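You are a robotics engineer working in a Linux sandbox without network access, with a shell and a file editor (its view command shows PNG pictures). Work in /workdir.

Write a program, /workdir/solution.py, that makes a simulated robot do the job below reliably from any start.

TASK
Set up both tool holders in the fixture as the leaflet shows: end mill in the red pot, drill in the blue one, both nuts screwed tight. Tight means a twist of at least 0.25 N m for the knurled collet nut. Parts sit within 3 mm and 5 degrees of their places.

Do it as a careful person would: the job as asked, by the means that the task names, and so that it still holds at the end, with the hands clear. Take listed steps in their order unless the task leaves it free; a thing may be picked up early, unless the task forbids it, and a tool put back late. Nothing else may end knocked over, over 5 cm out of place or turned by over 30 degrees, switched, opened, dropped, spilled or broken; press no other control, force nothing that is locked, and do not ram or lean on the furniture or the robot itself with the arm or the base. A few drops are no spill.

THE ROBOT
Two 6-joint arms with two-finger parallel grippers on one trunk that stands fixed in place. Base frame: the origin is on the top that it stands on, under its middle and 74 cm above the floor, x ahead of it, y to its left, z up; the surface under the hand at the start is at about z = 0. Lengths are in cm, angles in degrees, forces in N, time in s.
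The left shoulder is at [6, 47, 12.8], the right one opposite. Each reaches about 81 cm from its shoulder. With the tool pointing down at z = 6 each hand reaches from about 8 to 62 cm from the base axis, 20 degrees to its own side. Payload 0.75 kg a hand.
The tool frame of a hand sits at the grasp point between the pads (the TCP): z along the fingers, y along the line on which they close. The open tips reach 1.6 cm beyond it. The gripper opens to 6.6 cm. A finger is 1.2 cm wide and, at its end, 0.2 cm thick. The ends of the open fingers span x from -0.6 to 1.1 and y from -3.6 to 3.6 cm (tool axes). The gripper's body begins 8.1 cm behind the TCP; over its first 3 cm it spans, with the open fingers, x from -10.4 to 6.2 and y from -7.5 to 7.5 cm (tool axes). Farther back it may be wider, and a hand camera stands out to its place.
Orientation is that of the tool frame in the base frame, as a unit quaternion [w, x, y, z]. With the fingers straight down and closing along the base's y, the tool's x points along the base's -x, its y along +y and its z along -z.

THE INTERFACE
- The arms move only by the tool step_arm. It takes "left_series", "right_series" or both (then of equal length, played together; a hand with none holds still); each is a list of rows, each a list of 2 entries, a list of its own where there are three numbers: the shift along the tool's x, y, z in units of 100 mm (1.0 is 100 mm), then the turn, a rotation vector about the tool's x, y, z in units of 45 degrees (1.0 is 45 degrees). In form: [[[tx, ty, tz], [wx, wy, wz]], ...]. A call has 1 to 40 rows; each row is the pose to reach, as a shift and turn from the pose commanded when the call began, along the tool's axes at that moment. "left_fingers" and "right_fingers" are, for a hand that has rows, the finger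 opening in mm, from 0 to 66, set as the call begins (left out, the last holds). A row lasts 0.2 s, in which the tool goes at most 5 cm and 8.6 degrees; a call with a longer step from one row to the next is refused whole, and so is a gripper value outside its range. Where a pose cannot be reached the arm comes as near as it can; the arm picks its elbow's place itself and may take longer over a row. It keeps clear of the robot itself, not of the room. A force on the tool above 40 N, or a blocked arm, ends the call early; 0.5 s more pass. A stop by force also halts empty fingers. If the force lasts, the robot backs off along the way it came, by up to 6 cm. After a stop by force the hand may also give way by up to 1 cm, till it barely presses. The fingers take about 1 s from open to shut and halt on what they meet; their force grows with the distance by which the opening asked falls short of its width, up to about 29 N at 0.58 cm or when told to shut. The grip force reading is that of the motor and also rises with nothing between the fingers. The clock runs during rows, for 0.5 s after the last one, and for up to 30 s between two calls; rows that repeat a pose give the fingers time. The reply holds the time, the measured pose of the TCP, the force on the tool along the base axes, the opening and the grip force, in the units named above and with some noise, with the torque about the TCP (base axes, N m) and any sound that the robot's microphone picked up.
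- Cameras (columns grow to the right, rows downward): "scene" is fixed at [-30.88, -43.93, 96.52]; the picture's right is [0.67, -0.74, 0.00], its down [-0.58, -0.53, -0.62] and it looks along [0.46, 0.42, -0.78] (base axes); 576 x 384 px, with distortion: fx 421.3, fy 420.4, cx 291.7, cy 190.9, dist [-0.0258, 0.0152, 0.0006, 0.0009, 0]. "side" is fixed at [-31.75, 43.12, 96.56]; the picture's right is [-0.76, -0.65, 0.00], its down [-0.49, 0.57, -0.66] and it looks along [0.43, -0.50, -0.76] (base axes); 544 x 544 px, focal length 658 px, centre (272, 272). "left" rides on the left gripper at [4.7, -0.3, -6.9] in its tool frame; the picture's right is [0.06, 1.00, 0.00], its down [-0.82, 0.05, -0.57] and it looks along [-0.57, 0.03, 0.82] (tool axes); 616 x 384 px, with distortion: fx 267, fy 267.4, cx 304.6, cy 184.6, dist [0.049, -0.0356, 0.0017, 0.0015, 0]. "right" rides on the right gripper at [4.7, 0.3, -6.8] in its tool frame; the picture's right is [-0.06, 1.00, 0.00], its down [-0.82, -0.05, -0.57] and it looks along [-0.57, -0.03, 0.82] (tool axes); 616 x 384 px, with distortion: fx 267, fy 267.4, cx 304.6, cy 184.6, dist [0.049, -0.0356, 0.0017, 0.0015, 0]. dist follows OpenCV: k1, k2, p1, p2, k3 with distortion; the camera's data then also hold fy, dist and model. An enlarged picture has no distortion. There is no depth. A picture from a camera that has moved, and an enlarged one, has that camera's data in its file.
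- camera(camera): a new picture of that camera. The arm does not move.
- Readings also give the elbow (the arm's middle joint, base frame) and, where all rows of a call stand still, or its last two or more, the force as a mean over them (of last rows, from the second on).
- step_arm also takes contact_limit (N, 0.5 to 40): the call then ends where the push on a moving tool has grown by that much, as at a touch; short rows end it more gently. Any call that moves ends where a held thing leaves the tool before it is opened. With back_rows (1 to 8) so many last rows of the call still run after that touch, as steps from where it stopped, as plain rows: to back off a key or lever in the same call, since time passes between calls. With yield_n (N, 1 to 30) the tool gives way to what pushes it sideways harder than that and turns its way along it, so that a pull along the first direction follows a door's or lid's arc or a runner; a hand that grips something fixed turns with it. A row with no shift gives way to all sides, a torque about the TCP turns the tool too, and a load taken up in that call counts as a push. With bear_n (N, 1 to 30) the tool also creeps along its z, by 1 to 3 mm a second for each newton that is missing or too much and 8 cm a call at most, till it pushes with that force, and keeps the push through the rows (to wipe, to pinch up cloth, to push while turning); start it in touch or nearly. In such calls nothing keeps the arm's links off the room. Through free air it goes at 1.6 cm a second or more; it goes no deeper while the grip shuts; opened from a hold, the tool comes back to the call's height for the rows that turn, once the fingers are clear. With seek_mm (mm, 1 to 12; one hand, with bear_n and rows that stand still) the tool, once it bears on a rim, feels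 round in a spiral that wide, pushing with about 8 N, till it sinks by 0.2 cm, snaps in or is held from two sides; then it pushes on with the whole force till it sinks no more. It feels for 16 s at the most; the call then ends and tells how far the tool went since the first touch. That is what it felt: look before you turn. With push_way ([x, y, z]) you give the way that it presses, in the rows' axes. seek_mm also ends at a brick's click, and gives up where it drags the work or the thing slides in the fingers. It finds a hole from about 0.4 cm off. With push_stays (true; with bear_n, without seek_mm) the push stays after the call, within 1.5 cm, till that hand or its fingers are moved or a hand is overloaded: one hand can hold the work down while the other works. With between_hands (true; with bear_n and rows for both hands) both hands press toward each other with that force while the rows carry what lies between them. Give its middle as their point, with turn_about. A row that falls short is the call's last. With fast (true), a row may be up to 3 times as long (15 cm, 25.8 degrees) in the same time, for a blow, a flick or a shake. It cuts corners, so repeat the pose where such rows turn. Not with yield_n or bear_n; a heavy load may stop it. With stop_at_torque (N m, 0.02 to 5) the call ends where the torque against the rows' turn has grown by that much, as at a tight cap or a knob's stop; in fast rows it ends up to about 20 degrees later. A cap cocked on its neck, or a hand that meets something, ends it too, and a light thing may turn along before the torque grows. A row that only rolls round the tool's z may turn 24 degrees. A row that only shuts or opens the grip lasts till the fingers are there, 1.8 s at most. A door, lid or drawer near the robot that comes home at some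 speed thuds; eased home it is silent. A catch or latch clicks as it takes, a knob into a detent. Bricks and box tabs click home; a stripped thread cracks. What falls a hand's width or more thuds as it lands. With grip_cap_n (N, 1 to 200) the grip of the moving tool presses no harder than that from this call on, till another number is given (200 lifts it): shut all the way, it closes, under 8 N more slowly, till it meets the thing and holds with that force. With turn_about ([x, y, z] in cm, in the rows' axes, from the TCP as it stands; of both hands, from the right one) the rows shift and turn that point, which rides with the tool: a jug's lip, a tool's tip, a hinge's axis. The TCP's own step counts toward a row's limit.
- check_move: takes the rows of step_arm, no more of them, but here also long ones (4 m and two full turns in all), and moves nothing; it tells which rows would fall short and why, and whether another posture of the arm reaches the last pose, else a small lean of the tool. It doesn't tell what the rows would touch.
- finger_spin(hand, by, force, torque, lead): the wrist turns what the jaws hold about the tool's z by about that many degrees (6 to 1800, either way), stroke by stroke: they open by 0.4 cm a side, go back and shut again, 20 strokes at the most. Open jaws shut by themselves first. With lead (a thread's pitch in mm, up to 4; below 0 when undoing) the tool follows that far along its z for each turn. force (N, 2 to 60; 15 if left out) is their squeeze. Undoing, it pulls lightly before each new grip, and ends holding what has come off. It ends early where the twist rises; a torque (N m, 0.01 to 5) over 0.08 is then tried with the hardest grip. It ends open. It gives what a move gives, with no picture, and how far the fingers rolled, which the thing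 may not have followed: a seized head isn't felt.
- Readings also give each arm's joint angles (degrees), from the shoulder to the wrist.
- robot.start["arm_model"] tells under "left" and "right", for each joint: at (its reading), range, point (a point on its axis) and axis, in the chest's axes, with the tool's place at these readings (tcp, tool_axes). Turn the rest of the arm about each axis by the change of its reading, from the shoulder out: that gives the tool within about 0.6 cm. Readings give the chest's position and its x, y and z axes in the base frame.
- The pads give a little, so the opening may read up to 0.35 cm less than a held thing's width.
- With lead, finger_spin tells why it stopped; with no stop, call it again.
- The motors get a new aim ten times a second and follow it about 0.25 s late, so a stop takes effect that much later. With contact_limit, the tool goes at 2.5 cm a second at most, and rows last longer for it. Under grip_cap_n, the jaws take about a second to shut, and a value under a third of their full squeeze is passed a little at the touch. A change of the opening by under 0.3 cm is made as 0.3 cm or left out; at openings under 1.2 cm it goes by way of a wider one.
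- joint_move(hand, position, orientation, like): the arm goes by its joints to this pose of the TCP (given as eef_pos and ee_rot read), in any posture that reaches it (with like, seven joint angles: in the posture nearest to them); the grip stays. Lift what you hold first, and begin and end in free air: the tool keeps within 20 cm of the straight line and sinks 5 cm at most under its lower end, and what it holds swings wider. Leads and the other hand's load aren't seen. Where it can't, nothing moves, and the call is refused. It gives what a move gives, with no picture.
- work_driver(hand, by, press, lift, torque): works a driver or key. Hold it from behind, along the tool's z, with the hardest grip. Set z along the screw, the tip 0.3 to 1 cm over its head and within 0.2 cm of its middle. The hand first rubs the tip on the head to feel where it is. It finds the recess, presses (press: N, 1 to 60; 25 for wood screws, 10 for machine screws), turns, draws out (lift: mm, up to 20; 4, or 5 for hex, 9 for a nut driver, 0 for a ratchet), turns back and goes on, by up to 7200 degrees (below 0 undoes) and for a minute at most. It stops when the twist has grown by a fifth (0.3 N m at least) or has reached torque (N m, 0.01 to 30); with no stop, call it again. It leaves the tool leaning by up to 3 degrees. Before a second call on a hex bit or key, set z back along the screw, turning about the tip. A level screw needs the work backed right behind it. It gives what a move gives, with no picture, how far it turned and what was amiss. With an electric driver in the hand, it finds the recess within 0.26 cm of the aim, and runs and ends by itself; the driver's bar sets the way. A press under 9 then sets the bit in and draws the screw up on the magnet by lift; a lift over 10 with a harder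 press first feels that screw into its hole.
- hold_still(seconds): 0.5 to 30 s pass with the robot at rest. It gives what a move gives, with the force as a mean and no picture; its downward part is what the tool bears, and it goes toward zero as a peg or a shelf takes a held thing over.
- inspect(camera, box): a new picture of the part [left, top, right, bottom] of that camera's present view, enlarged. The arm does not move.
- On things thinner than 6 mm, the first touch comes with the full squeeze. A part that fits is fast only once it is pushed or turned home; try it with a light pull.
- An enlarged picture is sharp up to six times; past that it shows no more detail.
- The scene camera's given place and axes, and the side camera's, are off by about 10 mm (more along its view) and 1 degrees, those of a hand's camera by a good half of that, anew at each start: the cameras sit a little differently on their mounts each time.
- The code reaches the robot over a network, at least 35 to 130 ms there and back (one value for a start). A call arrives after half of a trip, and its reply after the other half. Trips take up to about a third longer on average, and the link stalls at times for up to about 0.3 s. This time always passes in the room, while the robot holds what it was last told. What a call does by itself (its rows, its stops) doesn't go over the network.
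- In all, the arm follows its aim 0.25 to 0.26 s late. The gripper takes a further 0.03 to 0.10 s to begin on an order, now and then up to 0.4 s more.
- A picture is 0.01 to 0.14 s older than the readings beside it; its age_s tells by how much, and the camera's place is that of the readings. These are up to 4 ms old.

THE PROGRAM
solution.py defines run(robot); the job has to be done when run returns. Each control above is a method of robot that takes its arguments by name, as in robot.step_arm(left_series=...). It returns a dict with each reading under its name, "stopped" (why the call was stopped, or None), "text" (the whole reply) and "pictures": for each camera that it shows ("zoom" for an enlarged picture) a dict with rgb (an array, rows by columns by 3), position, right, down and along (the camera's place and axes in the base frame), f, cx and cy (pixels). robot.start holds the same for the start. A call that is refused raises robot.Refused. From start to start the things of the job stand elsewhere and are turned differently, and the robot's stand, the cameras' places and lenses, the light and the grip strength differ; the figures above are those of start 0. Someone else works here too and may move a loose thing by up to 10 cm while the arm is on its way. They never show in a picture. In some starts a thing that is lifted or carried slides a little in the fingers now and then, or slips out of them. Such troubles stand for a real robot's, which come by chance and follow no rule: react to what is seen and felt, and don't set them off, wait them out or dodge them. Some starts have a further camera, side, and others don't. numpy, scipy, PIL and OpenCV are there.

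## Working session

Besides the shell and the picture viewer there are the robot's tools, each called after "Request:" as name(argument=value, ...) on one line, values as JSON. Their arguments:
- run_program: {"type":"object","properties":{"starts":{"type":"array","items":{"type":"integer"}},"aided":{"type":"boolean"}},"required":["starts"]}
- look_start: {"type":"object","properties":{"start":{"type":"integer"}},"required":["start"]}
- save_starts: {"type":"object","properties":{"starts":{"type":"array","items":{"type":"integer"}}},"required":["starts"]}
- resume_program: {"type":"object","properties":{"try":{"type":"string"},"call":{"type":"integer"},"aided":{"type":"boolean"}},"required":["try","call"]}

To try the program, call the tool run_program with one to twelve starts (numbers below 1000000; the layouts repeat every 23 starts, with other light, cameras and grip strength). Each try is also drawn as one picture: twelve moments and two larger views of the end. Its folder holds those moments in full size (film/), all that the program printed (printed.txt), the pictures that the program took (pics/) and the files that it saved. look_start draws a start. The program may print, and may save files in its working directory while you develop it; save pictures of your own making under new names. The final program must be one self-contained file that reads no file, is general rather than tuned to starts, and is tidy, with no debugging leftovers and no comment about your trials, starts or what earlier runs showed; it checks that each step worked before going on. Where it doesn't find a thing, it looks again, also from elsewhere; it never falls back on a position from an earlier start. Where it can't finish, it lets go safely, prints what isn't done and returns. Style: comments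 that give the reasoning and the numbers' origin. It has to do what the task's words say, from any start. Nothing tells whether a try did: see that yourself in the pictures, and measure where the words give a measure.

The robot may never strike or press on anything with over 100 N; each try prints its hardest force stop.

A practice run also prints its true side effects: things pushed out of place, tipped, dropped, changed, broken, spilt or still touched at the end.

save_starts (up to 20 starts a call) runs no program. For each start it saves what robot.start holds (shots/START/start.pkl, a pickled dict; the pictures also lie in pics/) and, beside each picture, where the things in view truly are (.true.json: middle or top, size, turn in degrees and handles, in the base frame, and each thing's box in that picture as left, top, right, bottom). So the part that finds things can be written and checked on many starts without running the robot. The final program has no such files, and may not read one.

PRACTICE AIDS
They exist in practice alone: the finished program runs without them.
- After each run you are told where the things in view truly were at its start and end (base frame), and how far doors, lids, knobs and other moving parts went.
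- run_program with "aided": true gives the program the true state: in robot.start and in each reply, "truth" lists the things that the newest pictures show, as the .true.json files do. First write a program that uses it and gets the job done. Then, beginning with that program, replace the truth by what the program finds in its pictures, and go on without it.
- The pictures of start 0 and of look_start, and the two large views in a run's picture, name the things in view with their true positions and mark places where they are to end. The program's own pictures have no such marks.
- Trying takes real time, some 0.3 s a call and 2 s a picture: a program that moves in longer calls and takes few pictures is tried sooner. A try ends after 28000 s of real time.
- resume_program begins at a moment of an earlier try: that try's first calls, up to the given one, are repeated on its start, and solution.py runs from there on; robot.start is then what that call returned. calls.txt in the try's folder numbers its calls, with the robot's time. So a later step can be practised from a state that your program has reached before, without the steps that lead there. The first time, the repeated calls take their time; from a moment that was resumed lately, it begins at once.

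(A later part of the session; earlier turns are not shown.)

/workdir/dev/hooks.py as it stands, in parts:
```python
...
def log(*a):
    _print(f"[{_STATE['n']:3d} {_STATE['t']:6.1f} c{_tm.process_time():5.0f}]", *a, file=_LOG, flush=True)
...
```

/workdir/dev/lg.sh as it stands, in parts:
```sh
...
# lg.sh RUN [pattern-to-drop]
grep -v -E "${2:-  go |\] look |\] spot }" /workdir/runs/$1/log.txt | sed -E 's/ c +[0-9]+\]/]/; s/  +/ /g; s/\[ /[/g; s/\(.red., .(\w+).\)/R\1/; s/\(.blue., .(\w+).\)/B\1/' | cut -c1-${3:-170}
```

Request:
run_program(starts=[60,61,64,65,47,49], aided=true)

```text
start 60: the program ran to its end; ended at 891 s after 399 calls; force stops 0; side effects: none; picture: runs/034_start60/film.png
truly, at the start (base frame, cm): tightening fixture middle [13.0, -4.0, 5.0], turned -90.0 degrees; tool holder middle [10.9, 17.1, 6.5], turned 69.0 degrees; red collet middle [9.2, -25.5, 2.5], turned -82.0 degrees; end mill middle [22.0, -23.7, 4.9], turned -82.0 degrees; tool holder middle [18.9, 10.4, 2.3], turned 85.0 degrees; blue collet middle [10.1, -32.4, 2.5], turned -82.0 degrees; twist drill middle [23.0, -30.6, 4.9], turned -82.0 degrees; knurled collet nut middle [15.7, -24.6, 3.3], turned -82.0 degrees; knurled collet nut middle [16.7, -31.5, 3.3], turned -82.0 degrees; tool set leaflet middle [45.2, -17.6, 13.3], turned -91.0 degrees; collet board middle [15.8, -28.1, 1.2], turned -82.0 degrees; taper stand middle [20.1, 16.0, 4.3], turned -102.0 degrees
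truly, at the end (base frame, cm): tightening fixture middle [13.0, -4.0, 5.0], turned -90.0 degrees; tool holder middle [13.0, -8.5, 8.4], turned 89.0 degrees; red collet middle [13.0, 0.5, 14.3], turned -84.0 degrees; end mill middle [13.0, 0.5, 15.5], turned -62.0 degrees; tool holder middle [13.0, 0.5, 8.4], turned 89.0 degrees; blue collet middle [13.0, -8.5, 14.3], turned -82.0 degrees; twist drill middle [13.0, -8.5, 15.5], turned -46.0 degrees; knurled collet nut middle [13.0, 0.5, 15.0], turned -87.0 degrees; knurled collet nut middle [13.0, -8.5, 15.0], turned -80.0 degrees; tool set leaflet middle [45.2, -17.6, 13.3], turned -91.0 degrees; collet board middle [15.8, -28.1, 1.2], turned -82.0 degrees
Both tool holders are set up.

start 61: the program ran to its end; ended at 974 s after 444 calls; force stops 0; side effects: none; picture: runs/034_start61/film.png
truly, at the start (base frame, cm): tightening fixture middle [13.0, -4.0, 5.0], turned -90.0 degrees; tool holder middle [12.3, 20.1, 6.4], turned 117.0 degrees; red collet middle [9.9, -24.1, 2.5], turned -97.0 degrees; end mill middle [22.8, -25.7, 4.9], turned -97.0 degrees; tool holder middle [26.6, 32.5, 2.1], turned 153.0 degrees; blue collet middle [9.1, -31.0, 2.5], turned -97.0 degrees; twist drill middle [22.0, -32.6, 4.9], turned -97.0 degrees; knurled collet nut middle [16.5, -24.9, 3.3], turned -97.0 degrees; knurled collet nut middle [15.6, -31.8, 3.3], turned -97.0 degrees; collet board middle [15.7, -28.3, 1.2], turned -97.0 degrees; taper stand middle [16.9, 15.5, 4.3], turned -88.0 degrees
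truly, at the end (base frame, cm): tightening fixture middle [13.0, -4.0, 5.0], turned -90.0 degrees; tool holder middle [13.0, -8.4, 8.4], turned -91.0 degrees; red collet middle [13.0, 0.6, 14.3], turned -93.0 degrees; end mill middle [13.0, 0.6, 15.5], turned -66.0 degrees; tool holder middle [13.0, 0.6, 8.4], turned -91.0 degrees; blue collet middle [13.0, -8.5, 14.3], turned -95.0 degrees; twist drill middle [13.0, -8.4, 15.5], turned -71.0 degrees; knurled collet nut middle [13.0, -8.4, 15.0], turned -96.0 degrees; knurled collet nut middle [13.0, 0.6, 15.0], turned -145.0 degrees; collet board middle [15.7, -28.3, 1.2], turned -97.0 degrees
Both tool holders are set up.

start 64: the program ran to its end; ended at 889 s after 382 calls; force stops 2, the hardest at 49 N; side effects: none; picture: runs/034_start64/film.png
truly, at the start (base frame, cm): tightening fixture middle [13.0, -4.0, 5.0], turned -90.0 degrees; tool holder middle [18.5, 20.7, 2.5], turned -95.0 degrees; red collet middle [12.5, -33.0, 1.7], turned -90.0 degrees; end mill middle [22.6, -20.8, 4.9], turned -94.0 degrees; tool holder middle [29.4, 5.6, 2.3], turned 36.0 degrees; blue collet middle [9.1, -26.9, 2.5], turned -94.0 degrees; twist drill middle [22.1, -27.8, 4.9], turned -94.0 degrees; knurled collet nut middle [16.2, -20.4, 3.3], turned -94.0 degrees; knurled collet nut middle [15.7, -27.3, 3.3], turned -94.0 degrees; tool set leaflet middle [44.5, -13.8, 13.3], turned -91.0 degrees; collet board middle [15.6, -23.8, 1.2], turned -94.0 degrees
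truly, at the end (base frame, cm): tightening fixture middle [13.0, -4.0, 5.0], turned -90.0 degrees; tool holder middle [13.0, -8.5, 8.4], turned -91.0 degrees; red collet middle [13.0, 0.5, 14.3], turned 88.0 degrees; end mill middle [13.0, 0.5, 15.5], turned -66.0 degrees; tool holder middle [13.0, 0.5, 8.4], turned -91.0 degrees; blue collet middle [13.0, -8.5, 14.3], turned -92.0 degrees; twist drill middle [-2.4, -26.5, 0.4], turned -85.0 degrees; knurled collet nut middle [13.0, 0.5, 15.0], turned -81.0 degrees; knurled collet nut middle [15.7, -27.3, 3.3], turned -94.0 degrees; tool set leaflet middle [44.5, -13.8, 13.3], turned -91.0 degrees; collet board middle [15.6, -23.8, 1.2], turned -94.0 degrees
Not done: drill, nut for the blue pot

start 65: the program ran to its end; ended at 876 s after 389 calls; force stops 0; side effects: none; picture: runs/034_start65/film.png
truly, at the start (base frame, cm): tightening fixture middle [13.0, -4.0, 5.0], turned -90.0 degrees; tool holder middle [7.9, 9.6, 2.2], turned 63.0 degrees; red collet middle [8.5, -19.9, 2.5], turned -98.0 degrees; end mill middle [21.4, -21.8, 4.9], turned -98.0 degrees; tool holder middle [9.7, 26.6, 2.1], turned -12.0 degrees; blue collet middle [7.5, -26.8, 2.5], turned -98.0 degrees; twist drill middle [20.3, -28.7, 4.9], turned -98.0 degrees; knurled collet nut middle [15.0, -20.9, 3.3], turned -98.0 degrees; knurled collet nut middle [14.0, -27.8, 3.3], turned -98.0 degrees; collet board middle [14.1, -24.3, 1.2], turned -98.0 degrees; taper stand middle [16.0, 15.9, 4.3], turned -87.0 degrees
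truly, at the end (base frame, cm): tightening fixture middle [13.0, -4.0, 5.0], turned -90.0 degrees; tool holder middle [13.0, 0.5, 8.4], turned -91.0 degrees; red collet middle [13.0, 0.5, 14.3], turned -137.0 degrees; end mill middle [13.0, 0.5, 15.5], turned -88.0 degrees; tool holder middle [13.0, -8.5, 8.4], turned 89.0 degrees; blue collet middle [13.0, -8.5, 14.3], turned -107.0 degrees; twist drill middle [13.0, -8.5, 15.5], turned -70.0 degrees; knurled collet nut middle [13.0, -8.5, 15.0], turned -84.0 degrees; knurled collet nut middle [13.0, 0.5, 15.0], turned -83.0 degrees; collet board middle [14.1, -24.3, 1.2], turned -98.0 degrees
Both tool holders are set up.

start 47: the program ran to its end; ended at 982 s after 416 calls; force stops 0; side effects: none; picture: runs/034_start47/film.png
truly, at the start (base frame, cm): tightening fixture middle [13.0, -4.0, 5.0], turned -90.0 degrees; tool holder middle [-0.9, 27.4, 2.1], turned 58.0 degrees; red collet middle [25.0, -30.9, 1.7], turned -116.0 degrees; end mill middle [24.1, -19.3, 4.9], turned -89.0 degrees; tool holder middle [31.0, 20.7, 2.1], turned -66.0 degrees; blue collet middle [8.4, -31.3, 1.7], turned 103.0 degrees; twist drill middle [24.3, -26.3, 4.9], turned -89.0 degrees; knurled collet nut middle [17.7, -19.5, 3.3], turned -89.0 degrees; knurled collet nut middle [17.9, -26.5, 3.3], turned -89.0 degrees; collet board middle [17.4, -23.0, 1.2], turned -89.0 degrees; tool set leaflet middle [45.0, -4.5, 13.3], turned -87.0 degrees; taper stand middle [16.8, 14.2, 4.3], turned -94.0 degrees
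truly, at the end (base frame, cm): tightening fixture middle [13.0, -4.0, 5.0], turned -90.0 degrees; tool holder middle [13.0, 0.5, 8.4], turned -91.0 degrees; red collet middle [13.0, 0.5, 14.3], turned -111.0 degrees; end mill middle [13.0, 0.5, 15.5], turned -73.0 degrees; tool holder middle [13.0, -8.5, 8.4], turned 89.0 degrees; blue collet middle [13.0, -8.5, 14.3], turned 116.0 degrees; twist drill middle [13.0, -8.5, 15.5], turned -66.0 degrees; knurled collet nut middle [13.0, 0.5, 15.0], turned -63.0 degrees; knurled collet nut middle [13.0, -8.5, 15.0], turned -88.0 degrees; collet board middle [17.4, -23.0, 1.2], turned -89.0 degrees
Both tool holders are set up.

start 49: the program ran to its end; ended at 856 s after 382 calls; force stops 0; side effects: none; picture: runs/034_start49/film.png
truly, at the start (base frame, cm): tightening fixture middle [13.0, -4.0, 5.0], turned -90.0 degrees; tool holder middle [8.2, 14.1, 6.4], turned 140.0 degrees; red collet middle [28.0, -32.4, 1.7], turned -37.0 degrees; end mill middle [22.9, -22.8, 4.9], turned -88.0 degrees; tool holder middle [13.5, 9.2, 2.0], turned 108.0 degrees; blue collet middle [10.2, -30.3, 2.5], turned -88.0 degrees; twist drill middle [23.2, -29.8, 4.9], turned -88.0 degrees; knurled collet nut middle [16.5, -23.1, 3.3], turned -88.0 degrees; knurled collet nut middle [16.8, -30.1, 3.3], turned -88.0 degrees; collet board middle [16.2, -26.6, 1.2], turned -88.0 degrees
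truly, at the end (base frame, cm): tightening fixture middle [13.0, -4.0, 5.0], turned -90.0 degrees; tool holder middle [13.0, -8.5, 8.4], turned -91.0 degrees; red collet middle [13.0, 0.5, 14.3], turned 20.0 degrees; end mill middle [13.0, 0.5, 15.5], turned -62.0 degrees; tool holder middle [13.0, 0.5, 8.4], turned 89.0 degrees; blue collet middle [13.0, -8.5, 14.3], turned -32.0 degrees; twist drill middle [13.0, -8.5, 15.5], turned -47.0 degrees; knurled collet nut middle [13.0, 0.5, 15.0], turned -107.0 degrees; knurled collet nut middle [13.0, -8.5, 15.0], turned -86.0 degrees; collet board middle [16.2, -26.6, 1.2], turned -88.0 degrees
Both tool holders are set up.
```

```bash
cd /workdir; for r in runs/034*; do echo $r; grep -E "PRINT|!!|put_down" $r/log.txt | grep -v "stop_at_torque\|torque" | sed -E 's/ c +[0-9]+\]/]/; s/  +/ /g' | cut -c1-170; done
```

```text
runs/034_start47
[ 42 167.2] !! step_arm stopped in row 1 (left hand): the held thing left the tool; the commanded pose is now the measured one []
[ 42 167.2] PRINT the left arm was stopped (stopped in row 1 (left hand): the held thing left the tool; the commanded pose is now the measured one)
[ 45 170.4] PRINT the holder for the blue pot slipped out of the fingers
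[102 301.1] !! step_arm stopped in row 33 (left hand): the held thing left the tool; the commanded pose is now the measured one []
[102 301.1] PRINT the left arm was stopped (stopped in row 33 (left hand): the held thing left the tool; the commanded pose is now the measured one)
[105 304.3] PRINT the holder for the red pot slipped out of the fingers
[125 347.8] put_down ('red', 'holder') [29.77 25.94 2.3 ] tilt 90.0
[180 462.6] put_down ('blue', 'collet') [ 0.31 -18.96 0. ] tilt 0.3
[180 462.6] PRINT the collet for the blue pot cannot be held over its pot like that
[340 790.4] PRINT the nut for the blue pot holds 0.52 N m by the reading
[409 966.7] PRINT the nut for the red pot holds 0.50 N m by the reading
[416 981.5] PRINT Both tool holders are set up.
runs/034_start49
[294 654.7] PRINT the nut for the blue pot holds 0.48 N m by the reading
[375 841.6] PRINT the nut for the red pot holds 0.49 N m by the reading
[382 855.8] PRINT Both tool holders are set up.
runs/034_start60
[ 89 249.4] put_down ('red', 'holder') [38.57 31.93 2.3 ] tilt 90.0
[308 686.4] PRINT the nut for the blue pot holds 0.52 N m by the reading
[392 876.7] PRINT the nut for the red pot holds 0.50 N m by the reading
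[399 890.9] PRINT Both tool holders are set up.
runs/034_start61
[108 292.5] put_down ('red', 'holder') [ 2.43 14.6 2.23] tilt 90.0
[233 522.2] PRINT the end mill did not go in
[322 722.2] PRINT the nut for the blue pot holds 0.48 N m by the reading
[335 745.3] !! step_arm stopped in row 4 (right hand): the held thing left the tool; the commanded pose is now the measured one []
[335 745.3] PRINT the right arm was stopped (stopped in row 4 (right hand): the held thing left the tool; the commanded pose is now the measured one)
[338 748.3] PRINT the nut for the red pot slipped out of the fingers
[366 791.4] PRINT the nut for the red pot cannot be lined up
[437 958.5] PRINT the nut for the red pot holds 0.48 N m by the reading
[444 974.2] PRINT Both tool holders are set up.
runs/034_start64
[183 407.1] PRINT the drill has not gone in straight
[192 426.3] put_down ('blue', 'cutter') [ -4.01 -27.37 0.4 ] tilt 90.0
[192 426.3] PRINT the drill cannot be held over its pot like that
[196 432.9] PRINT the fingers cannot get at the drill
[196 432.9] PRINT the fingers cannot get at the drill
[196 432.9] PRINT the fingers cannot get at the drill
[196 432.9] PRINT the fingers cannot get at the drill
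[196 432.9] PRINT the fingers cannot get at the drill
[196 432.9] PRINT the fingers cannot get at the drill
[305 686.5] PRINT the nut for the red pot holds 0.50 N m by the reading
[311 696.1] PRINT the fingers cannot get at the drill
[327 743.8] put_down ('blue', 'cutter') [ -5.86 -27.51 0.4 ] tilt 90.0
[331 750.8] PRINT the fingers cannot get at the drill
[331 750.8] PRINT the fingers cannot get at the drill
[331 750.8] PRINT the fingers cannot get at the drill
[337 787.6] !! step_arm stopped in row 1 (right hand): the force on the tool passed its limit at 49 N (the readings are from after the stop); the commanded pose is now th
[337 787.6] PRINT the fingers missed the drill
[356 824.2] put_down ('blue', 'cutter') [ -7.1 -22.85 0.4 ] tilt 90.0
[366 846.4] !! step_arm stopped in row 2 (right hand): the force on the tool passed its limit at 40 N (the readings are from after the stop); the commanded pose is now th
[375 861.2] put_down ('blue', 'cutter') [ -6.29 -26.8 0.4 ] tilt 90.0
[381 871.9] PRINT the fingers cannot get at the drill
[381 871.9] PRINT the fingers cannot get at the drill
[382 888.9] PRINT Not done: drill, nut for the blue pot
runs/034_start65
[ 88 246.0] put_down ('red', 'holder') [29.98 29.03 2.3 ] tilt 90.0
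[303 675.0] PRINT the nut for the blue pot holds 0.48 N m by the reading
[382 862.1] PRINT the nut for the red pot holds 0.50 N m by the reading
[389 875.9] PRINT Both tool holders are set up.
```

```bash
cd /workdir; cat > dev/seg.sh <<'E'
#!/bin/bash
# seg.sh RUN FROM TO [drop] [width]
awk -v a=$2 -v b=$3 '{n=substr($0,2,3)+0; if(n>=a && n<=b) print}' /workdir/runs/$1/log.txt | grep -v -E "${4:-nudge|\] spot }" | sed -E 's/ c +[0-9]+\]/]/; s/  +/ /g; s/\[ /[/g; s/\(.red., .(\w+).\)/R\1/; s/\(.blue., .(\w+).\)/B\1/' | cut -c1-${5:-190}
E
bash dev/seg.sh 034_start64 160 200
```

```text
[160 370.6] fingers [2.7] -> 2.7 0.1 z 16.64
[161 372.0] fingers [3.5] -> 3.5 0.0 z 16.64
[162 374.3] go r v 10 tcp [12.9 -0.21 23.3 ] err [-0.06 0.09 -0.25] dq [0.12 0.45 -0.22 -0.08 0.19 -0. ] F [1. 1. -4.] M 0.04
[163 376.3] go r v 20 tcp [13.57 -3.85 26.66] err [0.09 0.13 -0.4 ] dq [-0.08 0.4 0.19 0.01 -0.26 -0.12] F [2. 12. 5.] M -0.02
[164 376.3] look 47 right tcp [13.55 -3.86 26.68] q [78. 8. 73. 3. 88. -11.] anch True (0.91, 149, 0.09)
[165 379.3] go r v 20 tcp [19.31 -4.25 24.23] err [0.1 0.05 -0.08] dq [0.02 0.06 -0.06 -0.27 -0.19 0.04] F [-6. -8. -4.] M -0.16
[166 379.3] look 48 right tcp [19.31 -4.29 24.25] q [57. 17. 72. 36. 95. -32.] anch True (0.82, 151, 0.06)
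[166 379.3] inspect Rcollet True [-0.01 -0.17 12.65] tilt 2.8 yaw -1 (0.58, 331, 0.08) ag 0.15 TRUE foot 12.6 off 0.1 tilt 0 yaw -2 fix [13.0, -4.0] -90.0
[166 379.3] CHECKPOINT blue_cutter call 166
[166 379.3] choose Bcutter True right (3.5, 0.8, 0.8) open 2.8 foot [0.35 0. 4.3 ] slant 0.0 side 0.0
[167 384.4] go r v 20.0 tcp [22.52 -26.89 11.23] err [-0.2 -0.06 -0.07] dq [0.34 -0.09 0.24 -0.14 0.13 0.43] F [-0. 0. 3.] M -0.01
[168 384.4] look 49 right tcp [22.51 -26.89 11.22] q [51. -14. 128. -1. 67. 2.] anch False (0.75, 53, 0.13)
[168 384.4] confirm True [22.5 -27.62 -0.06] tilt 0.1 (0.81, 115, 0.01) TRUE d [-0.4 -0.17 0.86] tilt 0
[169 387.0] go r v 7 tcp [22.72 -27.39 4.35] err [-0.02 -0.02 -0.09] dq [-0.1 0.06 0.15 0.18 -0.25 0.01] F [1. -0. 5.] M 0.02
[169 387.0] settle 0.05 miss [0.02 0.01 -0.11] n 0
[170 388.2] fingers [0] -> 0.68 26.5 z 4.23
[171 390.2] go r v 8 tcp [22.69 -27.41 8.26] err [0.02 -0. 0.03] dq [-0.07 0.31 -0.37 0.04 0.55 -0.14] F [1. 1. -7.] M -0.03
[172 390.2] look 50 right tcp [22.68 -27.41 8.25] q [50. -11. 131. -1. 61. 1.] anch False (0.71, 21, 0.14)
[172 390.2] measure foot [0.08 -0.06 4.31] slant -2.5 side 0.3 | [22.62 -27.54 3.95] tilt 1.8 alike 1* w 0.68 TRUE d [-0.33 -0.17 0.85] tilt 1
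[173 395.1] go r v 15 tcp [13.18 -8.19 22.24] err [0.03 0.07 0.14] dq [-0.13 0.25 -0.6 0.21 0.47 0.04] F [-1. -10. -5.] M -0.02
[174 395.1] look 51 right tcp [13.17 -8.22 22.23] q [79. 9. 80. -0. 94. -1.] anch True (0.88, 211, 0.03)
[174 395.1] measure foot [0.22 -0.05 4.11] slant 0.5 side 0.3 | [13.11 -8.63 18.13] tilt 3.3 alike 1* w 0.68 TRUE d [-0.17 -0.19 0.58] tilt 3
[175 397.5] go r v 5 tcp [13.06 -8.39 22.11] err [-0.08 -0.04 -0.13] dq [0.22 0. 0.24 -0.24 -0.09 0.17] F [2. 12. 4.] M 0.03
[176 397.5] look 52 right tcp [13.02 -8.41 22.1 ] q [80. 6. 84. -1. 90. -1.] anch True (0.88, 212, 0.03)
[176 397.5] measure foot [0.09 -0.08 4.43] slant -1.7 side 0.6 | [13.08 -8.5 17.66] tilt 2.1 alike 2* w 0.68 TRUE d [-0.22 -0.17 0.84] tilt 0
[177 400.4] go r v 5 tcp [13.05 -8.25 22.14] err [-0.09 0.06 -0.08] dq [0.13 -0.09 0.28 0.04 -0.42 0.1 ] F [-2. -10. -5.] M -0.02
[178 400.4] look 53 right tcp [13.03 -8.27 22.11] q [79. 8. 81. -0. 93. -1.] anch True (0.87, 209, 0.02)
[178 400.4] measure foot [0.09 -0.08 4.43] slant -1.7 side 0.6 | [13.02 -8.49 17.69] tilt 0.2 alike 2 w 0.68 TRUE d [-0.13 -0.2 0.91] tilt 2
[178 400.4] settle 0.13 miss [0.11 -0.05 0.11] n 0
[179 402.7] go r v 3 tcp [13.15 -8.29 20.8 ] err [0.12 -0.02 -0.12] dq [-0.12 0.23 -0.06 -0.09 0.15 -0.07] F [-1. 1. 3.] M -0.02
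[179 402.7] lower 1.19 short -0.12 tcp [13.15 -8.29 20.8 ] F [-1.2, 1.4, 3.2]
[180 402.7] look 54 right tcp [13.12 -8.32 20.78] q [79. 8. 84. -0. 91. -2.] anch True (0.88, 197, 0.02)
[180 402.7] measure foot [0.09 -0.08 4.43] slant -1.7 side 0.6 | [13.1 -8.57 16.36] tilt 0.3 alike 2 w 0.68 TRUE d [-0.21 -0.15 0.84] tilt 2
[180 402.7] settle 0.05 miss [0.04 0.03 0.14] n 0
[181 405.2] go r v 2 tcp [13.16 -8.27 19.52] err [0.04 0.05 0.4 ] dq [0. -0.29 -0.39 -0.1 0.17 0.09] F [0. 7. 16.] M 0.02
[181 405.2] lower 1.66 short 0.40 tcp [13.16 -8.27 19.52] F [0.5, 7.1, 15.5]
[182 407.1] go r v 3 tcp [13.18 -8.03 18.76] err [0.03 0.24 0.53] dq [0. -0.54 -0.31 0.04 -0.48 0. ] F [1. 7. 20.] M -0.01
[182 407.1] lower 1.29 short 0.53 tcp [13.18 -8.03 18.76] F [1.2, 6.9, 19.5]
[183 407.1] look 55 right tcp [13.18 -8.05 18.73] q [79. 8. 88. -0. 85. -2.] anch True (0.87, 183, 0.02)
[183 407.1] measure foot [0.75 -0.1 3.13] slant 13.3 side 0.4 | [13.1 -8.81 15.59] tilt 13.5 alike 1* w 0.68 TRUE d [-0.19 -0.13 0.32] tilt 13
[183 407.1] PRINT the drill has not gone in straight
[184 408.7] fingers [0] -> 0.68 26.8 z 18.73
[185 411.1] go r v 5 tcp [13.18 -8.14 21.69] err [-0.01 -0.1 -0.03] dq [-0.01 -0.38 0.57 0. -0.46 0.22] F [-1. 1. -7.] M 0.03
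[186 411.1] look 56 right tcp [13.17 -8.16 21.66] q [79. 7. 83. 0. 90. -1.] anch True (0.88, 210, 0.01)
[186 411.1] measure foot [0.75 -0.05 3.02] slant 12.7 side 0.1 | [13.04 -8.9 18.63] tilt 12.8 alike 1* w 0.68 TRUE d [-0.15 -0.08 0.27] tilt 13
[187 417.0] go r v 15 tcp [-3.64 -25.69 8.08] err [0.1 -0.03 0.01] dq [-0.2 -0.01 0.04 -0.03 0.13 -0.32] F [-0. 1. 5.] M -0.02
[188 417.0] look 57 right tcp [-3.67 -25.74 8.06] q [106. -1. 124. 10. 80. 20.] anch False (0.0, 0, 0.0)
[188 417.0] measure foot [0.87 -0.02 2.98] slant 16.3 side 0.1 | [-3.99 -27.78 5.74] tilt 41.5 alike 1* w 0.68 TRUE d [-0.15 0.1 0.19] tilt 43
[189 420.7] go r v 6 tcp [-3.48 -24.67 1.52] err [0.03 -0.11 0.95] dq [-0.29 -1.6 -0.11 0.22 1.69 0.13] F [4. -9. 36.] M 0.05
[190 423.3] fingers [1.] -> 1.06 0.1 z 1.54
[191 424.1] fingers [1.8] -> 1.77 0.0 z 1.54
[192 426.3] go r v 10 tcp [-3.01 -21.78 7.79] err [-0.06 -0.05 -0.08] dq [0.03 -0.03 0.21 0.18 -0.25 -0.1 ] F [-1. -0. -6.] M -0.05
[192 426.3] put_down Bcutter [-4.01 -27.37 0.4 ] tilt 90.0
[192 426.3] PRINT the drill cannot be held over its pot like that
[193 429.3] go r v 20 tcp [0.13 -24.54 27.64] err [0.26 0.02 0.01] dq [-0.41 0.05 -0.05 -0.31 0.2 -0.43] F [1. 1. -4.] M -0.01
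[194 429.3] look 58 right tcp [0.1 -24.53 27.64] q [97. -7. 94. 9. 121. 7.] anch True (0.84, 267, 0.05)
[195 432.9] go r v 20 tcp [4.5 -25.89 14.69] err [-0.01 0.09 -0.03] dq [0.07 0.09 -0.07 0.03 -0.18 0.15] F [1. 8. 0.] M 0.09
[196 432.9] look 59 right tcp [4.47 -25.93 14.7 ] q [74. -14. 126. 20. 89. -44.] anch False (0.0, 0, 0.0)
[196 432.9] find Bcutter [-3.16 -23.38 0.17] [-3.76 -27.43 0.31] tilt 92.0
[196 432.9] choose Bcutter True None
[196 432.9] choose Bcutter False None
[196 432.9] PRINT the fingers cannot get at the drill
[196 432.9] find Bcutter [-3.16 -23.38 0.15] [-3.79 -27.43 0.22] tilt 90.9
[196 432.9] choose Bcutter True None
[196 432.9] choose Bcutter False None
[196 432.9] PRINT the fingers cannot get at the drill
[196 432.9] find Bcutter [-3.42 -23.37 0.16] [-4.37 -27.36 0.04] tilt 88.4
[196 432.9] choose Bcutter True None
[196 432.9] choose Bcutter False None
[196 432.9] PRINT the fingers cannot get at the drill
[196 432.9] find Bcutter [-3.16 -23.38 0.15] [-3.76 -27.43 0.32] tilt 92.3
[196 432.9] choose Bcutter True None
[196 432.9] choose Bcutter False None
[196 432.9] PRINT the fingers cannot get at the drill
[196 432.9] find Bcutter [-3.16 -23.38 0.17] [-3.77 -27.43 0.28] tilt 91.5
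[196 432.9] choose Bcutter True None
[196 432.9] choose Bcutter False None
[196 432.9] PRINT the fingers cannot get at the drill
[196 432.9] find Bcutter [-3.16 -23.38 0.17] [-3.79 -27.43 0.23] tilt 90.9
[196 432.9] choose Bcutter True None
[196 432.9] choose Bcutter False None
[196 432.9] PRINT the fingers cannot get at the drill
[196 432.9] CHECKPOINT red_cutter call 196
[196 432.9] choose Rcutter True right (3.5, 1.2, 0.8) open 3.2 foot [0.35 0. 4.3 ] slant 0.0 side 0.0
[197 466.1] go r v 20.0 tcp [22.71 -20.56 12. ] err [-0.26 -0.17 -0.1 ] dq [0.34 -0.35 0.59 -0.19 -0.09 0.12] F [1. 0. 4.] M -0.02
[198 466.1] look 60 right tcp [22.65 -20.56 11.93] q [58. -5. 117. -1. 69. 3.] anch True (0.82, 117, 0.07)
[198 466.1] confirm True [22.76 -20.76 0.87] tilt 0.0 (0.85, 136, 0.04) TRUE d [-0.16 -0.05 -0.12] tilt 0
[199 468.8] go r v 7 tcp [23.14 -20.4 5.39] err [0.17 0.07 0.02] dq [-0.29 0.31 -0.44 0.17 0.27 -0.06] F [0. 0. 4.] M 0.02
[200 470.1] settle 0.14 miss [0.11 0.05 0.2 ] n 1
```

```bash
cd /workdir; bash dev/seg.sh 034_start64 311 382 "nudge|\] spot |\] look " | grep -v -E "cannot get at|None" | cut -c1-170
```

```text
[311 696.1] inspect Rnut True [0.05 -0.03 13.88] tilt 1.0 yaw -8 (0.74, 342, 0.1) ag 0.64 TRUE foot 13.8 off 0.1 tilt 0 yaw 9 fix [13.0, -4.0] -90.0
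[311 696.1] CHECKPOINT blue_cutter call 311
[312 707.9] go r v 20 tcp [2.92 -18.88 14.94] err [-0.17 -0. 0.08] dq [0.15 -0. -0.1 0.28 0.16 0.13] F [1. 0. 4.] M -0.02
[314 714.5] go r v 20 tcp [2.43 -30.13 13.88] err [0.14 0.11 -0. ] dq [-0.46 0.5 -0.26 0.01 0.14 -0.49] F [0. 7. 3.] M 0.11
[315 714.5] find Bcutter [-3.14 -23.32 0.27] [-3.87 -27.36 0.28] tilt 90.0
[315 714.5] choose Bcutter False right (3.5, 0.8, 0.1) open 2.0 foot [-3.15 0. 1.5 ] slant -90.0 side 0.0
[316 725.2] go r v 20.0 tcp [-3.81 -24.09 8.78] err [-0.08 0.08 0.02] dq [0.35 0.21 -0.23 -0.37 0.06 0.59] F [1. 0. 4.] M -0.03
[317 725.2] confirm True [-4.08 -27.39 0.05] tilt 87.1 (0.49, 166, 0.05) TRUE d [-0.34 0.1 0.14] tilt 90
[318 728.0] go r v 7 tcp [-3.42 -24.4 1.92] err [0.05 -0.02 0.01] dq [-0.05 -0.3 0.31 -0.08 -0.38 -0.02] F [-2. 1. 4.] M -0.01
[318 728.0] settle 0.09 miss [-0.03 0.02 -0.21] n 0
[319 729.2] fingers [0] -> 0.67 26.7 z 1.84
[320 731.0] go r v 8 tcp [-3.19 -24.47 4.85] err [0.19 -0.05 0.02] dq [-0.31 -0.31 0.28 -0.06 -0.08 -0.4 ] F [-1. 0. -7.] M 0.03
[321 731.0] measure foot [-3.13 -0.05 1.59] slant -91.0 side 0.4 | [-3.82 -27.49 3.1 ] tilt 87.9 alike 1* w 0.67 TRUE d [-0.22 0.1 0.15] tilt 90
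[322 734.3] go r v 15 tcp [-3.54 -25.12 9.04] err [0.13 0.13 -0.01] dq [-0.59 0.09 -0.06 0.26 -0.11 -0.96] F [-2. 1. -7.] M 0.07
[323 734.3] measure foot [-3.15 -0.07 1.61] slant -91.3 side 0.7 | [-5.68 -27.43 7.37] tilt 90.7 alike 1* w 0.67 TRUE d [-0.14 0.16 0.18] tilt 92
[324 738.0] go r v 6 tcp [-3.55 -25.14 1.8 ] err [-0.02 0.07 0.31] dq [0.17 -0.75 0.01 -0.34 0.18 1.24] F [2. -2. 18.] M -0.04
[325 740.6] fingers [1.] -> 1.08 0.0 z 1.81
[326 741.6] fingers [1.8] -> 1.79 0.0 z 1.82
[327 743.8] go r v 10 tcp [-3.73 -25.3 8.77] err [-0.1 -0.02 -0.05] dq [0.21 0.03 0.08 0.05 -0.23 -0.21] F [-0. 2. -8.] M 0.05
[327 743.8] put_down Bcutter [-5.86 -27.51 0.4 ] tilt 90.0
[328 746.6] go r v 20 tcp [0.49 -25.6 24.11] err [0.03 -0.04 0.04] dq [-0.25 -0.14 0.02 0.24 0.03 -0.23] F [-0. 2. -5.] M -0.03
[330 750.8] go r v 20 tcp [3.4 -29.38 14.77] err [0.02 0.04 -0.05] dq [-0.26 0.35 -0.06 0.21 0.05 -0.04] F [-0. 6. 4.] M 0.06
[331 750.8] find Bcutter [-2.75 -24.52 0.21] [-5.59 -27.48 0.16] tilt 89.3
[331 750.8] find Bcutter [-2.76 -24.51 0.18] [-5.6 -27.47 0.13] tilt 89.3
[331 750.8] find Bcutter [-2.75 -24.5 0.2 ] [-5.57 -27.48 0.19] tilt 90.0
[331 750.8] find Bcutter [-2.72 -24.53 0.26] [-5.6 -27.45 0.13] tilt 88.2
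[331 750.8] choose Bcutter False right (7.2, 0.8, 0.15) open 2.8 foot [7.55 0. 1.45] slant 90.0 side 0.0
[332 781.8] go r v 20.0 tcp [-0.15 -22.51 8.77] err [0.04 0.03 -0.03] dq [-0.11 -0.02 0.09 0. -0.2 -0.15] F [1. 0. 4.] M -0.02
[333 781.8] confirm True [-5.51 -27.58 0.5 ] tilt 91.7 (0.5, 105, 0.02) TRUE d [-0.22 0.12 0.01] tilt 90
[334 784.5] go r v 7 tcp [-0.3 -22.17 2.08] err [0.09 -0.2 0.14] dq [0.06 -0.6 0.32 -0.33 0.27 -0.04] F [0. 1. 4.] M 0.06
[336 786.6] settle 0.15 miss [-0.02 0.14 0.09] n 2
[337 787.6] !! step_arm stopped in row 1 (right hand): the force on the tool passed its limit at 49 N (the readings are from after the stop); the commanded pose is now th
[337 787.6] fingers [0] -> 1.1 0.0 z 1.60
[337 787.6] PRINT the fingers missed the drill
[338 788.6] fingers [2.8] -> 2.81 0.1 z 1.62
[339 790.7] go r v 10 tcp [0.7 -22.62 8.48] err [0.17 -0.09 -0.13] dq [-0.25 0.17 0.12 -0.14 0.1 -0.32] F [-1. 1. -6.] M -0.01
[340 793.7] go r v 20 tcp [2.45 -26.56 24.3 ] err [0.07 0.18 -0.18] dq [-0.08 0.5 -0.08 -0.1 -0.17 -0.39] F [-1. 2. -6.] M -0.07
[342 797.8] go r v 20 tcp [2.87 -31.23 14.07] err [0.08 -0.27 0.03] dq [-0.45 -0.07 -0.06 -0.2 0.89 -0.11] F [1. 7. 2.] M 0.09
[343 797.8] find Bcutter [-2.16 -25.25 0.35] [-4.95 -28.25 0.24] tilt 88.4
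[343 797.8] choose Bcutter False right (3.5, 0.8, 0.1) open 2.8 foot [3.85 0. 1.5 ] slant 90.0 side 0.0
[344 805.8] go r v 20.0 tcp [-2.66 -25.57 8.73] err [0.03 -0.15 -0.1 ] dq [0.22 0.14 0.11 -0.17 0.22 0.53] F [2. -2. 2.] M -0.02
[345 805.8] confirm True [-4.8 -28.02 -0.18] tilt 83.8 (0.52, 184, 0.19) TRUE d [-0.33 -0. 0.13] tilt 90
[346 808.6] go r v 7 tcp [-2.53 -25.16 2.09] err [-0.13 0.13 0.16] dq [0.25 -0.18 -0.23 -0.18 0.13 0.17] F [-1. 1. 6.] M -0.06
[347 809.6] settle 0.03 miss [0.01 -0.02 0.06] n 1
[348 810.8] fingers [0] -> 0.68 26.6 z 1.67
[349 812.6] go r v 8 tcp [-2.34 -25.31 4.73] err [0.12 -0.16 0.06] dq [0.05 -0.4 0.27 -0.19 0.21 0.22] F [1. 2. -7.] M 0.04
[350 812.6] measure foot [3.81 -0.05 1.23] slant 96.1 side -0.1 | [-4.72 -28.07 3.06] tilt 89.6 alike 1* w 0.68 TRUE d [-0.34 -0.05 0.41] tilt 90
[351 815.4] go r v 15 tcp [-3.91 -21.19 9. ] err [0.02 -0.04 -0.03] dq [-0.02 0.07 -0. 0.05 0.11 0.15] F [3. -7. -2.] M 0.04
[352 815.4] measure foot [3.79 -0.06 1.33] slant 95.5 side -0.1 | [-7.07 -22.92 7.25] tilt 89.4 alike 1* w 0.68 TRUE d [-0.38 -0.05 0.41] tilt 90
[353 818.8] go r v 6 tcp [-3.8 -21.23 1.66] err [0.03 -0.05 0.13] dq [0.32 -0.36 0.17 -0.64 0.11 0.35] F [-3. -0. 12.] M 0.05
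[354 821.0] fingers [1.] -> 1.08 0.0 z 1.68
[355 822.0] fingers [1.8] -> 1.79 0.0 z 1.69
[356 824.2] go r v 10 tcp [-4.62 -21.44 8.71] err [-0.05 0.15 0.07] dq [-0.06 0.13 -0.31 0.02 0.03 -0.44] F [1. 1. -7.] M 0.0
[356 824.2] put_down Bcutter [-7.1 -22.85 0.4 ] tilt 90.0
[357 827.0] go r v 20 tcp [-4.16 -20.9 29.35] err [-0.11 -0.02 0.18] dq [0.22 -0.15 -0.23 0.03 -0.02 0.04] F [-0. 0. -4.] M -0.13
[359 830.6] go r v 20 tcp [-9.27 -20.3 15.86] err [0.13 -0.05 0.22] dq [-0.24 -0.39 0.03 0.1 0.23 -0.41] F [0. 1. 4.] M -0.03
[360 830.6] find Bcutter [-3.66 -21.18 0.17] [-7.37 -22.91 0.46] tilt 94.0
[360 830.6] choose Bcutter False right (1.0, 0.8, 0.15) open 2.8 foot [-0.63 0. 1.28] slant -100.0 side 0.0
[361 840.2] go r v 20.0 tcp [-7.43 -23.45 8.76] err [-0.04 -0.05 0.01] dq [0.32 -0.01 -0.01 -0.32 0.12 0.16] F [-4. 8. -0.] M -0.03
[362 840.2] confirm True [-7.42 -22.73 -0.09] tilt 89.2 (0.73, 143, 0.14) TRUE d [-0.04 -0.23 0.44] tilt 90
[363 842.9] go r v 7 tcp [-7.24 -22.63 1.65] err [-0.18 0.02 0.18] dq [0.44 -0.18 -0.21 -0.26 0.33 0.71] F [-2. -3. 11.] M -0.09
[366 846.4] !! step_arm stopped in row 2 (right hand): the force on the tool passed its limit at 40 N (the readings are from after the stop); the commanded pose is now th
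[366 846.4] settle 0.25 miss [0.2 -0.01 -0.38] n 3
[367 847.5] fingers [0] -> 0.68 27.5 z 1.68
[368 849.4] go r v 8 tcp [-7.24 -22.57 4.47] err [-0.01 -0.05 -0.21] dq [0.05 0.23 0.24 -0.03 -0.43 0.28] F [0. 0. -7.] M 0.07
[369 849.4] measure foot [-0.53 -0.02 1.68] slant -99.2 side -0.0 | [-7.45 -22.62 2.74] tilt 88.2 alike 1* w 0.68 TRUE d [-0.13 0.01 0.34] tilt 90
[370 852.1] go r v 15 tcp [-6.34 -26.89 9.14] err [-0.01 -0.07 -0. ] dq [-0.01 -0.03 0.02 0.19 0.08 -0.14] F [-0. 2. -7.] M 0.07
[371 852.1] measure foot [-0.54 -0.02 1.68] slant -98.9 side -0.0 | [-6.61 -26.97 7.38] tilt 89.8 alike 1* w 0.68 TRUE d [-0.08 0.04 0.31] tilt 92
[372 855.5] go r v 6 tcp [-6.1 -26.87 1.55] err [-0.05 0.06 0.18] dq [0.11 -0.31 -0.11 -0.13 0.22 0.55] F [-3. -2. 23.] M -0.11
[373 857.6] fingers [1.] -> 0.95 0.1 z 1.58
[374 858.9] fingers [1.8] -> 1.84 0.1 z 1.58
[375 861.2] go r v 10 tcp [-7.15 -26.96 8.34] err [0.02 -0.04 -0.15] dq [0.13 0.18 0.18 -0.15 -0.2 0.04] F [1. 2. -7.] M 0.05
[375 861.2] put_down Bcutter [-6.29 -26.8 0.4 ] tilt 90.0
[376 864.2] go r v 20 tcp [4.8 -21.49 28.5 ] err [-0.1 -0.18 -0.2 ] dq [0.22 -0.52 0.86 0.04 -0.56 0.41] F [-0. 2. -5.] M -0.05
[378 867.5] go r v 20 tcp [0.69 -19.1 14.53] err [0.14 -0.06 0.02] dq [-0.15 -0.03 0.05 -0.15 0.19 -0.11] F [-0. 1. 5.] M 0.03
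[380 871.9] go r v 20 tcp [2.48 -24.81 16.32] err [0.09 -0.02 -0.07] dq [-0.23 0.04 0.11 -0.02 -0.05 -0.18] F [0. 9. 2.] M 0.08
[381 871.9] find Bcutter [-2.35 -26.54 0.09] [-6.43 -26.88 0.04] tilt 89.3
[381 871.9] find Bcutter [-2.36 -26.56 0.07] [-6.44 -26.92 -0.01] tilt 89.0
[382 888.9] go r v 20.0 tcp [40.89 -43.9 30.41] err [-0.08 0.01 -0.14] dq [-0.03 -0.17 0.49 0.1 -0.22 -0.08] F [-10. 0. -7.] M 0.0
[382 888.9] PRINT Not done: drill, nut for the blue pot
```

```bash
cd /workdir; cat src/25_shapes.py; grep -E "find|spot" runs/034_start64/log.txt | head -40 | sed -E 's/ c +[0-9]+\]/]/; s/  +/ /g' | cut -c1-150
```

```text
# ---------------------------------------------------------------------------------------------
# The things of the job. Sizes were measured by fitting these solids to close-up pictures.
# A turned part has its z along its axis, with z = 0 at the end that goes down.
# ---------------------------------------------------------------------------------------------

POT_X = {'red': -4.5, 'blue': 4.5}


def make_fixture():
    """A plate with a label, and two pots, each with a coloured band and two keys along x."""
    pieces = [block('black', (-9.98, 9.98), (-5.5, 5.5), (0.34, 1.47)),
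              block('paper', (-3.23, 3.23), (-5.07, -3.73), (1.466, 1.474))]
    for colour, x in POT_X.items():
        pieces += [Drum('mirror', (1.47, 3.1), (5.45, 3.1), x),
                   Drum(colour, (5.45, 3.1), (8.25, 3.1), x, rims=(False, True)),
                   Drum('steel', (8.25, 3.1), (8.95, 3.1), x, rims=(False, True)),
                   mouth('bore', 8.95, 1.6, x=x)]
        pieces += [block('black', (x + s * 1.8, x + s * 2.85), (-0.71, 0.71), (8.95, 9.9))
                   for s in (1, -1)]
    return Solid(pieces, 0.6)


def make_holder():
    """Pull stud, 7:24 taper, grooved flange with two slots along x, and threaded nose."""
    pieces = lathe('black', [(0, 0.22), (0.33, 0.55), (0.55, 0.55), (0.75, 0.35), (1.86, 0.35),
                             (1.86, 0.74), (2.4, 0.74)])
    pieces += [Drum('steel', (2.4, 0.88), (7.23, 1.6)),
               Drum('black', (7.23, 1.6), (9.21, 1.6), rims=(False, False))]
    for cut in ((0, 1, 0, 0.8), (0, -1, 0, 0.8)):
        pieces += [Drum('black', (7.23, 2.3), (8.0, 2.3), cut=cut),
                   Drum('black', (8.0, 1.95), (8.71, 1.95), cut=cut, rims=(False, False)),
                   Drum('black', (8.71, 2.3), (9.21, 2.3), cut=cut)]
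    pieces += lathe('steel', [(9.21, 1.6), (11.45, 1.6), (12.9, 1.58)])
    return Solid(pieces + [mouth('bore', 12.9, 1.28)], 0.3)


def make_collet(colour, hole):
    """An 8 degree cone, a coloured band and a chamfered face."""
    return Solid([Drum('mirror', (0, 0.95), (2.24, 1.26), rims=(True, False)),
                  Drum(colour, (2.24, 1.265), (3.16, 1.265)),
                  Drum('steel', (3.16, 1.26), (3.4, 1.0), rims=(False, True)),
                  mouth('bore', 3.4, hole + 0.12), mouth('bore', 0, hole)], 0.15)


def make_cutter(paint, radius, length):
    """A plain shank and coated flutes, whose notched end has no clean rim."""
    return Solid([Drum('mirror', (0, radius), (4.3, radius)),
                  Drum(paint, (4.3, radius), (length, radius), rims=(False, False))], 0.06)


def make_nut():
    return Solid(lathe('black', [(0, 2.06), (1.93, 2.06), (2.4, 1.8)])
                 + [mouth('bore', 2.4, 0.956), mouth('bore', 0, 1.6)], 0.2)


def make_stand():
    pieces = [block('cream', (-4.52, 4.52), (-8.54, 8.54), (0.2, 1.17))]
    for y in (4.22, -4.22):
        pieces += [Drum('cream', (1.17, 2.3), (8.62, 2.3), y=y), mouth('bore', 8.62, 1.64, y=y)]
    return Solid(pieces, 0.6)


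def make_board():
    return Solid([block('cream', (-6.76, 6.76), (-9.51, 9.51), (0.3, 2.05))], 0.6)


def make_leaflet():
    """A card that faces -y and leans on a prop, with a foot between them."""
    def sheet(*ends):
        return Hull('paper', [(x, y + d, z) for x in (-21.1, 21.1) for y, z in ends for d in (0, 0.2)])

    return Solid([sheet((-9.3, 0), (5.4, 26.6)), sheet((10.8, 0), (0.5, 17.4)),
                  block('other', (-21.1, 21.1), (-9.1, 10.8), (0, 0.2))], 1.5)


FIXTURE, HOLDER, NUT = make_fixture(), make_holder(), make_nut()
STAND, BOARD, LEAFLET = make_stand(), make_board(), make_leaflet()
COLLETS = {'red': make_collet('red', 0.6), 'blue': make_collet('blue', 0.4)}
CUTTERS = {'red': make_cutter('violet', 0.6, 8.3), 'blue': make_cutter('gold', 0.4, 8.2)}

# Where the board holds each kind of part. Its two ends look alike, so both are listed.
BOARD_PLACES = {'collet': grid((-3.5, 3.5), (-6.2, 6.2), (0.8,)), 'nut': grid((-3.5, 3.5), (0,), (2.08,)),
                'cutter': grid((-3.5, 3.5), (-6.8, 6.8), (0.8,))}

TABLE = Thing(Solid([block('table', (-22, 58), (-65, 58), (-5, 0))]))
# What is fixed, as seen by the fixed cameras and rounded outward. First the robot's own parts,
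# which it refuses to come near: the mast's foot, pole and head, and each arm's plate, box and foot.
TRUNK = [Thing(Solid(lathe('other', [(0, 4.7), (5, 4.7), (5, 4.2), (11, 3.2)])), berth=0.9),
         Thing(Solid([Hull('other', np.vstack([grid((-3.2, 1.8), (-2.3, 2.3), (9,)),
                                               grid((-19, -13), (-3, 3), (57,))]))]), berth=1.1),
         Thing(Solid([block('other', (-20, -1), (-9, 9), (58, 78))]))]
TRUNK += [Thing(Solid(pieces), pose((6, y, 0)), berth) for y in (47, -47) for pieces, berth in (
    ([Drum('other', (0, 10.3), (1, 10.3))], 0.0),
    ([block('other', (-21, -6), (-5.5, 5.5), (0, 5.5))], 2.0),
    (lathe('other', [(1, 9), (9, 9), (14, 3)]), 1.5))]
# Then the wall at the left, the wall ahead, and the lamp on the left wall.
ROOM = TRUNK + [Thing(Solid([block('other', (-60, 70), (56.5, 70), (0, 100))])),
                Thing(Solid([block('other', (56.5, 70), (-100, 70), (0, 100))])),
                Thing(Solid([block('other', (-14, 0), (50, 58), (40, 100))]))]


def finger_corners(back):
    """Cross-section of the +y finger, that far behind its tip, for a shut gripper."""
    xs, ys = (-0.1 - 0.364 * back, 0.9 + 0.196 * back), (0.101 * back, 0.169 + 0.445 * back)
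    return grid(xs, ys, (1.6 - back,))


def make_fingers(opening):
    corners = np.vstack([finger_corners(0), finger_corners(8)]) + (0, opening / 2, 0)
    flare = grid((-1, 2.3), (0.6, 5.5), (-3.6, -6)) + (0, opening / 2, 0)
    return Solid([Hull('black', c * (1, s, 1)) for s in (1, -1) for c in (corners, flare)])


class FingerEdges:
    """The finger edges that the hand's camera sees sharply, for finding where the camera sits."""
    middle = np.zeros(3)

    def __init__(self, opening):
        tip = finger_corners(0)
        lines = [(tip[0], tip[2]), (tip[0], finger_corners(5)[0]), (tip[3], finger_corners(2.5)[3])]
        self.rows = np.vstack([line_points(*((np.array(ends) + (0, opening / 2, 0)) * (1, s, 1)), 0.15)
                               for ends in lines for s in (1, -1)])

    def outline(self, eye):
        return self.rows
[ 18 45.5] spot leaflet False (array([ 45.76, -14.49, 13.33]), 0) None
[ 21 56.1] spot leaflet True (array([ 45.48, -13.82, 13.31]), 0) (0.73, 467, 0.12)
[ 21 56.1] find leaflet [ 45.48 -13.82 13.31] [ 44.67 -13.84 0.01] tilt 0.2
[ 21 56.1] spot stand True (array([17.69, 15.1 , 4.42]), 0) (0.81, 1215, 0.03)
[ 21 56.1] find stand [17.69 15.1 4.42] [17.7 15.1 0.01] tilt 0.1
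[ 21 56.1] spot ('red', 'holder') True (array([29.48, 5.74, 2.22]), 89) (0.71, 1127, 0.0)
[ 21 56.1] find ('red', 'holder') [29.48 5.74 2.22] [25.75 11. 2.16] tilt 89.5
[ 21 56.1] spot ('blue', 'holder') True (array([18.59, 20.69, 2.55]), 99) (0.73, 592, 0.0)
[ 21 56.1] find ('blue', 'holder') [18.59 20.69 2.55] [18. 14.33 3.51] tilt 98.6
[ 21 56.1] spot board True (array([ 15.73, -23.88, 1.17]), 0) (0.82, 537, 0.03)
[ 21 56.1] find board [ 15.73 -23.88 1.17] [ 15.73 -23.87 -0.01] tilt 0.2
[ 21 56.1] spot ('red', 'collet') False (array([ 12.67, -32.91, 1.96]), 2) None
[ 23 81.9] spot ('red', 'collet') False (array([ 12.66, -32.97, 1.89]), 2) None
[ 25 90.0] spot ('red', 'collet') True (array([ 12.68, -32.93, 1.7 ]), 0) (0.56, 414, 0.01)
[ 25 90.0] find ('red', 'collet') [ 12.68 -32.93 1.7 ] [ 12.68 -32.93 0. ] tilt 0.0
[ 25 90.0] spot ('blue', 'collet') True (array([ 9.27, -26.8 , 2.5 ]), 0) (0.68, 410, 0.01)
[ 25 90.0] find ('blue', 'collet') [ 9.27 -26.8 2.5 ] [ 9.27 -26.8 0.8 ] tilt 0.0
[ 25 90.0] spot ('red', 'cutter') True (array([ 22.76, -20.68, 4.95]), 0) (0.85, 418, 0.0)
[ 25 90.0] find ('red', 'cutter') [ 22.76 -20.68 4.95] [ 22.76 -20.68 0.8 ] tilt 0.0
[ 25 90.0] spot ('blue', 'cutter') True (array([ 22.48, -27.09, 4.1 ]), 0) (0.92, 230, 0.02)
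[ 25 90.0] find ('blue', 'cutter') [ 22.48 -27.09 4.1 ] [ 22.48 -27.09 0. ] tilt 0.0
[ 25 90.0] spot ('red', 'nut') True (array([ 16.33, -20.36, 3.28]), 0) (0.75, 563, 0.02)
[ 25 90.0] find ('red', 'nut') [ 16.33 -20.36 3.28] [ 16.33 -20.36 2.08] tilt 0.0
[ 25 90.0] spot ('blue', 'nut') True (array([ 15.89, -27.28, 3.28]), 0) (0.8, 578, 0.0)
[ 25 90.0] find ('blue', 'nut') [ 15.89 -27.28 3.28] [ 15.89 -27.28 2.08] tilt 0.0
[192 426.3] spot ('blue', 'cutter') False None None
[194 429.3] spot ('blue', 'cutter') False (array([ -3.47, -23.37, 0.51]), 92) None
[196 432.9] spot ('blue', 'cutter') True (array([ -3.16, -23.38, 0.17]), 92) (0.75, 356, 0.09)
[196 432.9] find ('blue', 'cutter') [ -3.16 -23.38 0.17] [ -3.76 -27.43 0.31] tilt 92.0
[196 432.9] spot ('blue', 'cutter') True (array([ -3.16, -23.38, 0.15]), 91) (0.68, 353, 0.07)
[196 432.9] find ('blue', 'cutter') [ -3.16 -23.38 0.15] [ -3.79 -27.43 0.22] tilt 90.9
[196 432.9] spot ('blue', 'cutter') True (array([ -3.42, -23.37, 0.16]), 88) (0.7, 353, 0.07)
[196 432.9] find ('blue', 'cutter') [ -3.42 -23.37 0.16] [ -4.37 -27.36 0.04] tilt 88.4
[196 432.9] spot ('blue', 'cutter') True (array([ -3.16, -23.38, 0.15]), 92) (0.74, 359, 0.07)
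[196 432.9] find ('blue', 'cutter') [ -3.16 -23.38 0.15] [ -3.76 -27.43 0.32] tilt 92.3
[196 432.9] spot ('blue', 'cutter') True (array([ -3.16, -23.38, 0.17]), 92) (0.72, 354, 0.08)
[196 432.9] find ('blue', 'cutter') [ -3.16 -23.38 0.17] [ -3.77 -27.43 0.28] tilt 91.5
[196 432.9] spot ('blue', 'cutter') True (array([ -3.16, -23.38, 0.17]), 91) (0.71, 353, 0.08)
[196 432.9] find ('blue', 'cutter') [ -3.16 -23.38 0.17] [ -3.79 -27.43 0.23] tilt 90.9
[311 696.1] spot ('blue', 'cutter') False (array([ -1.93, -20.11, 1.06]), 59) None
```

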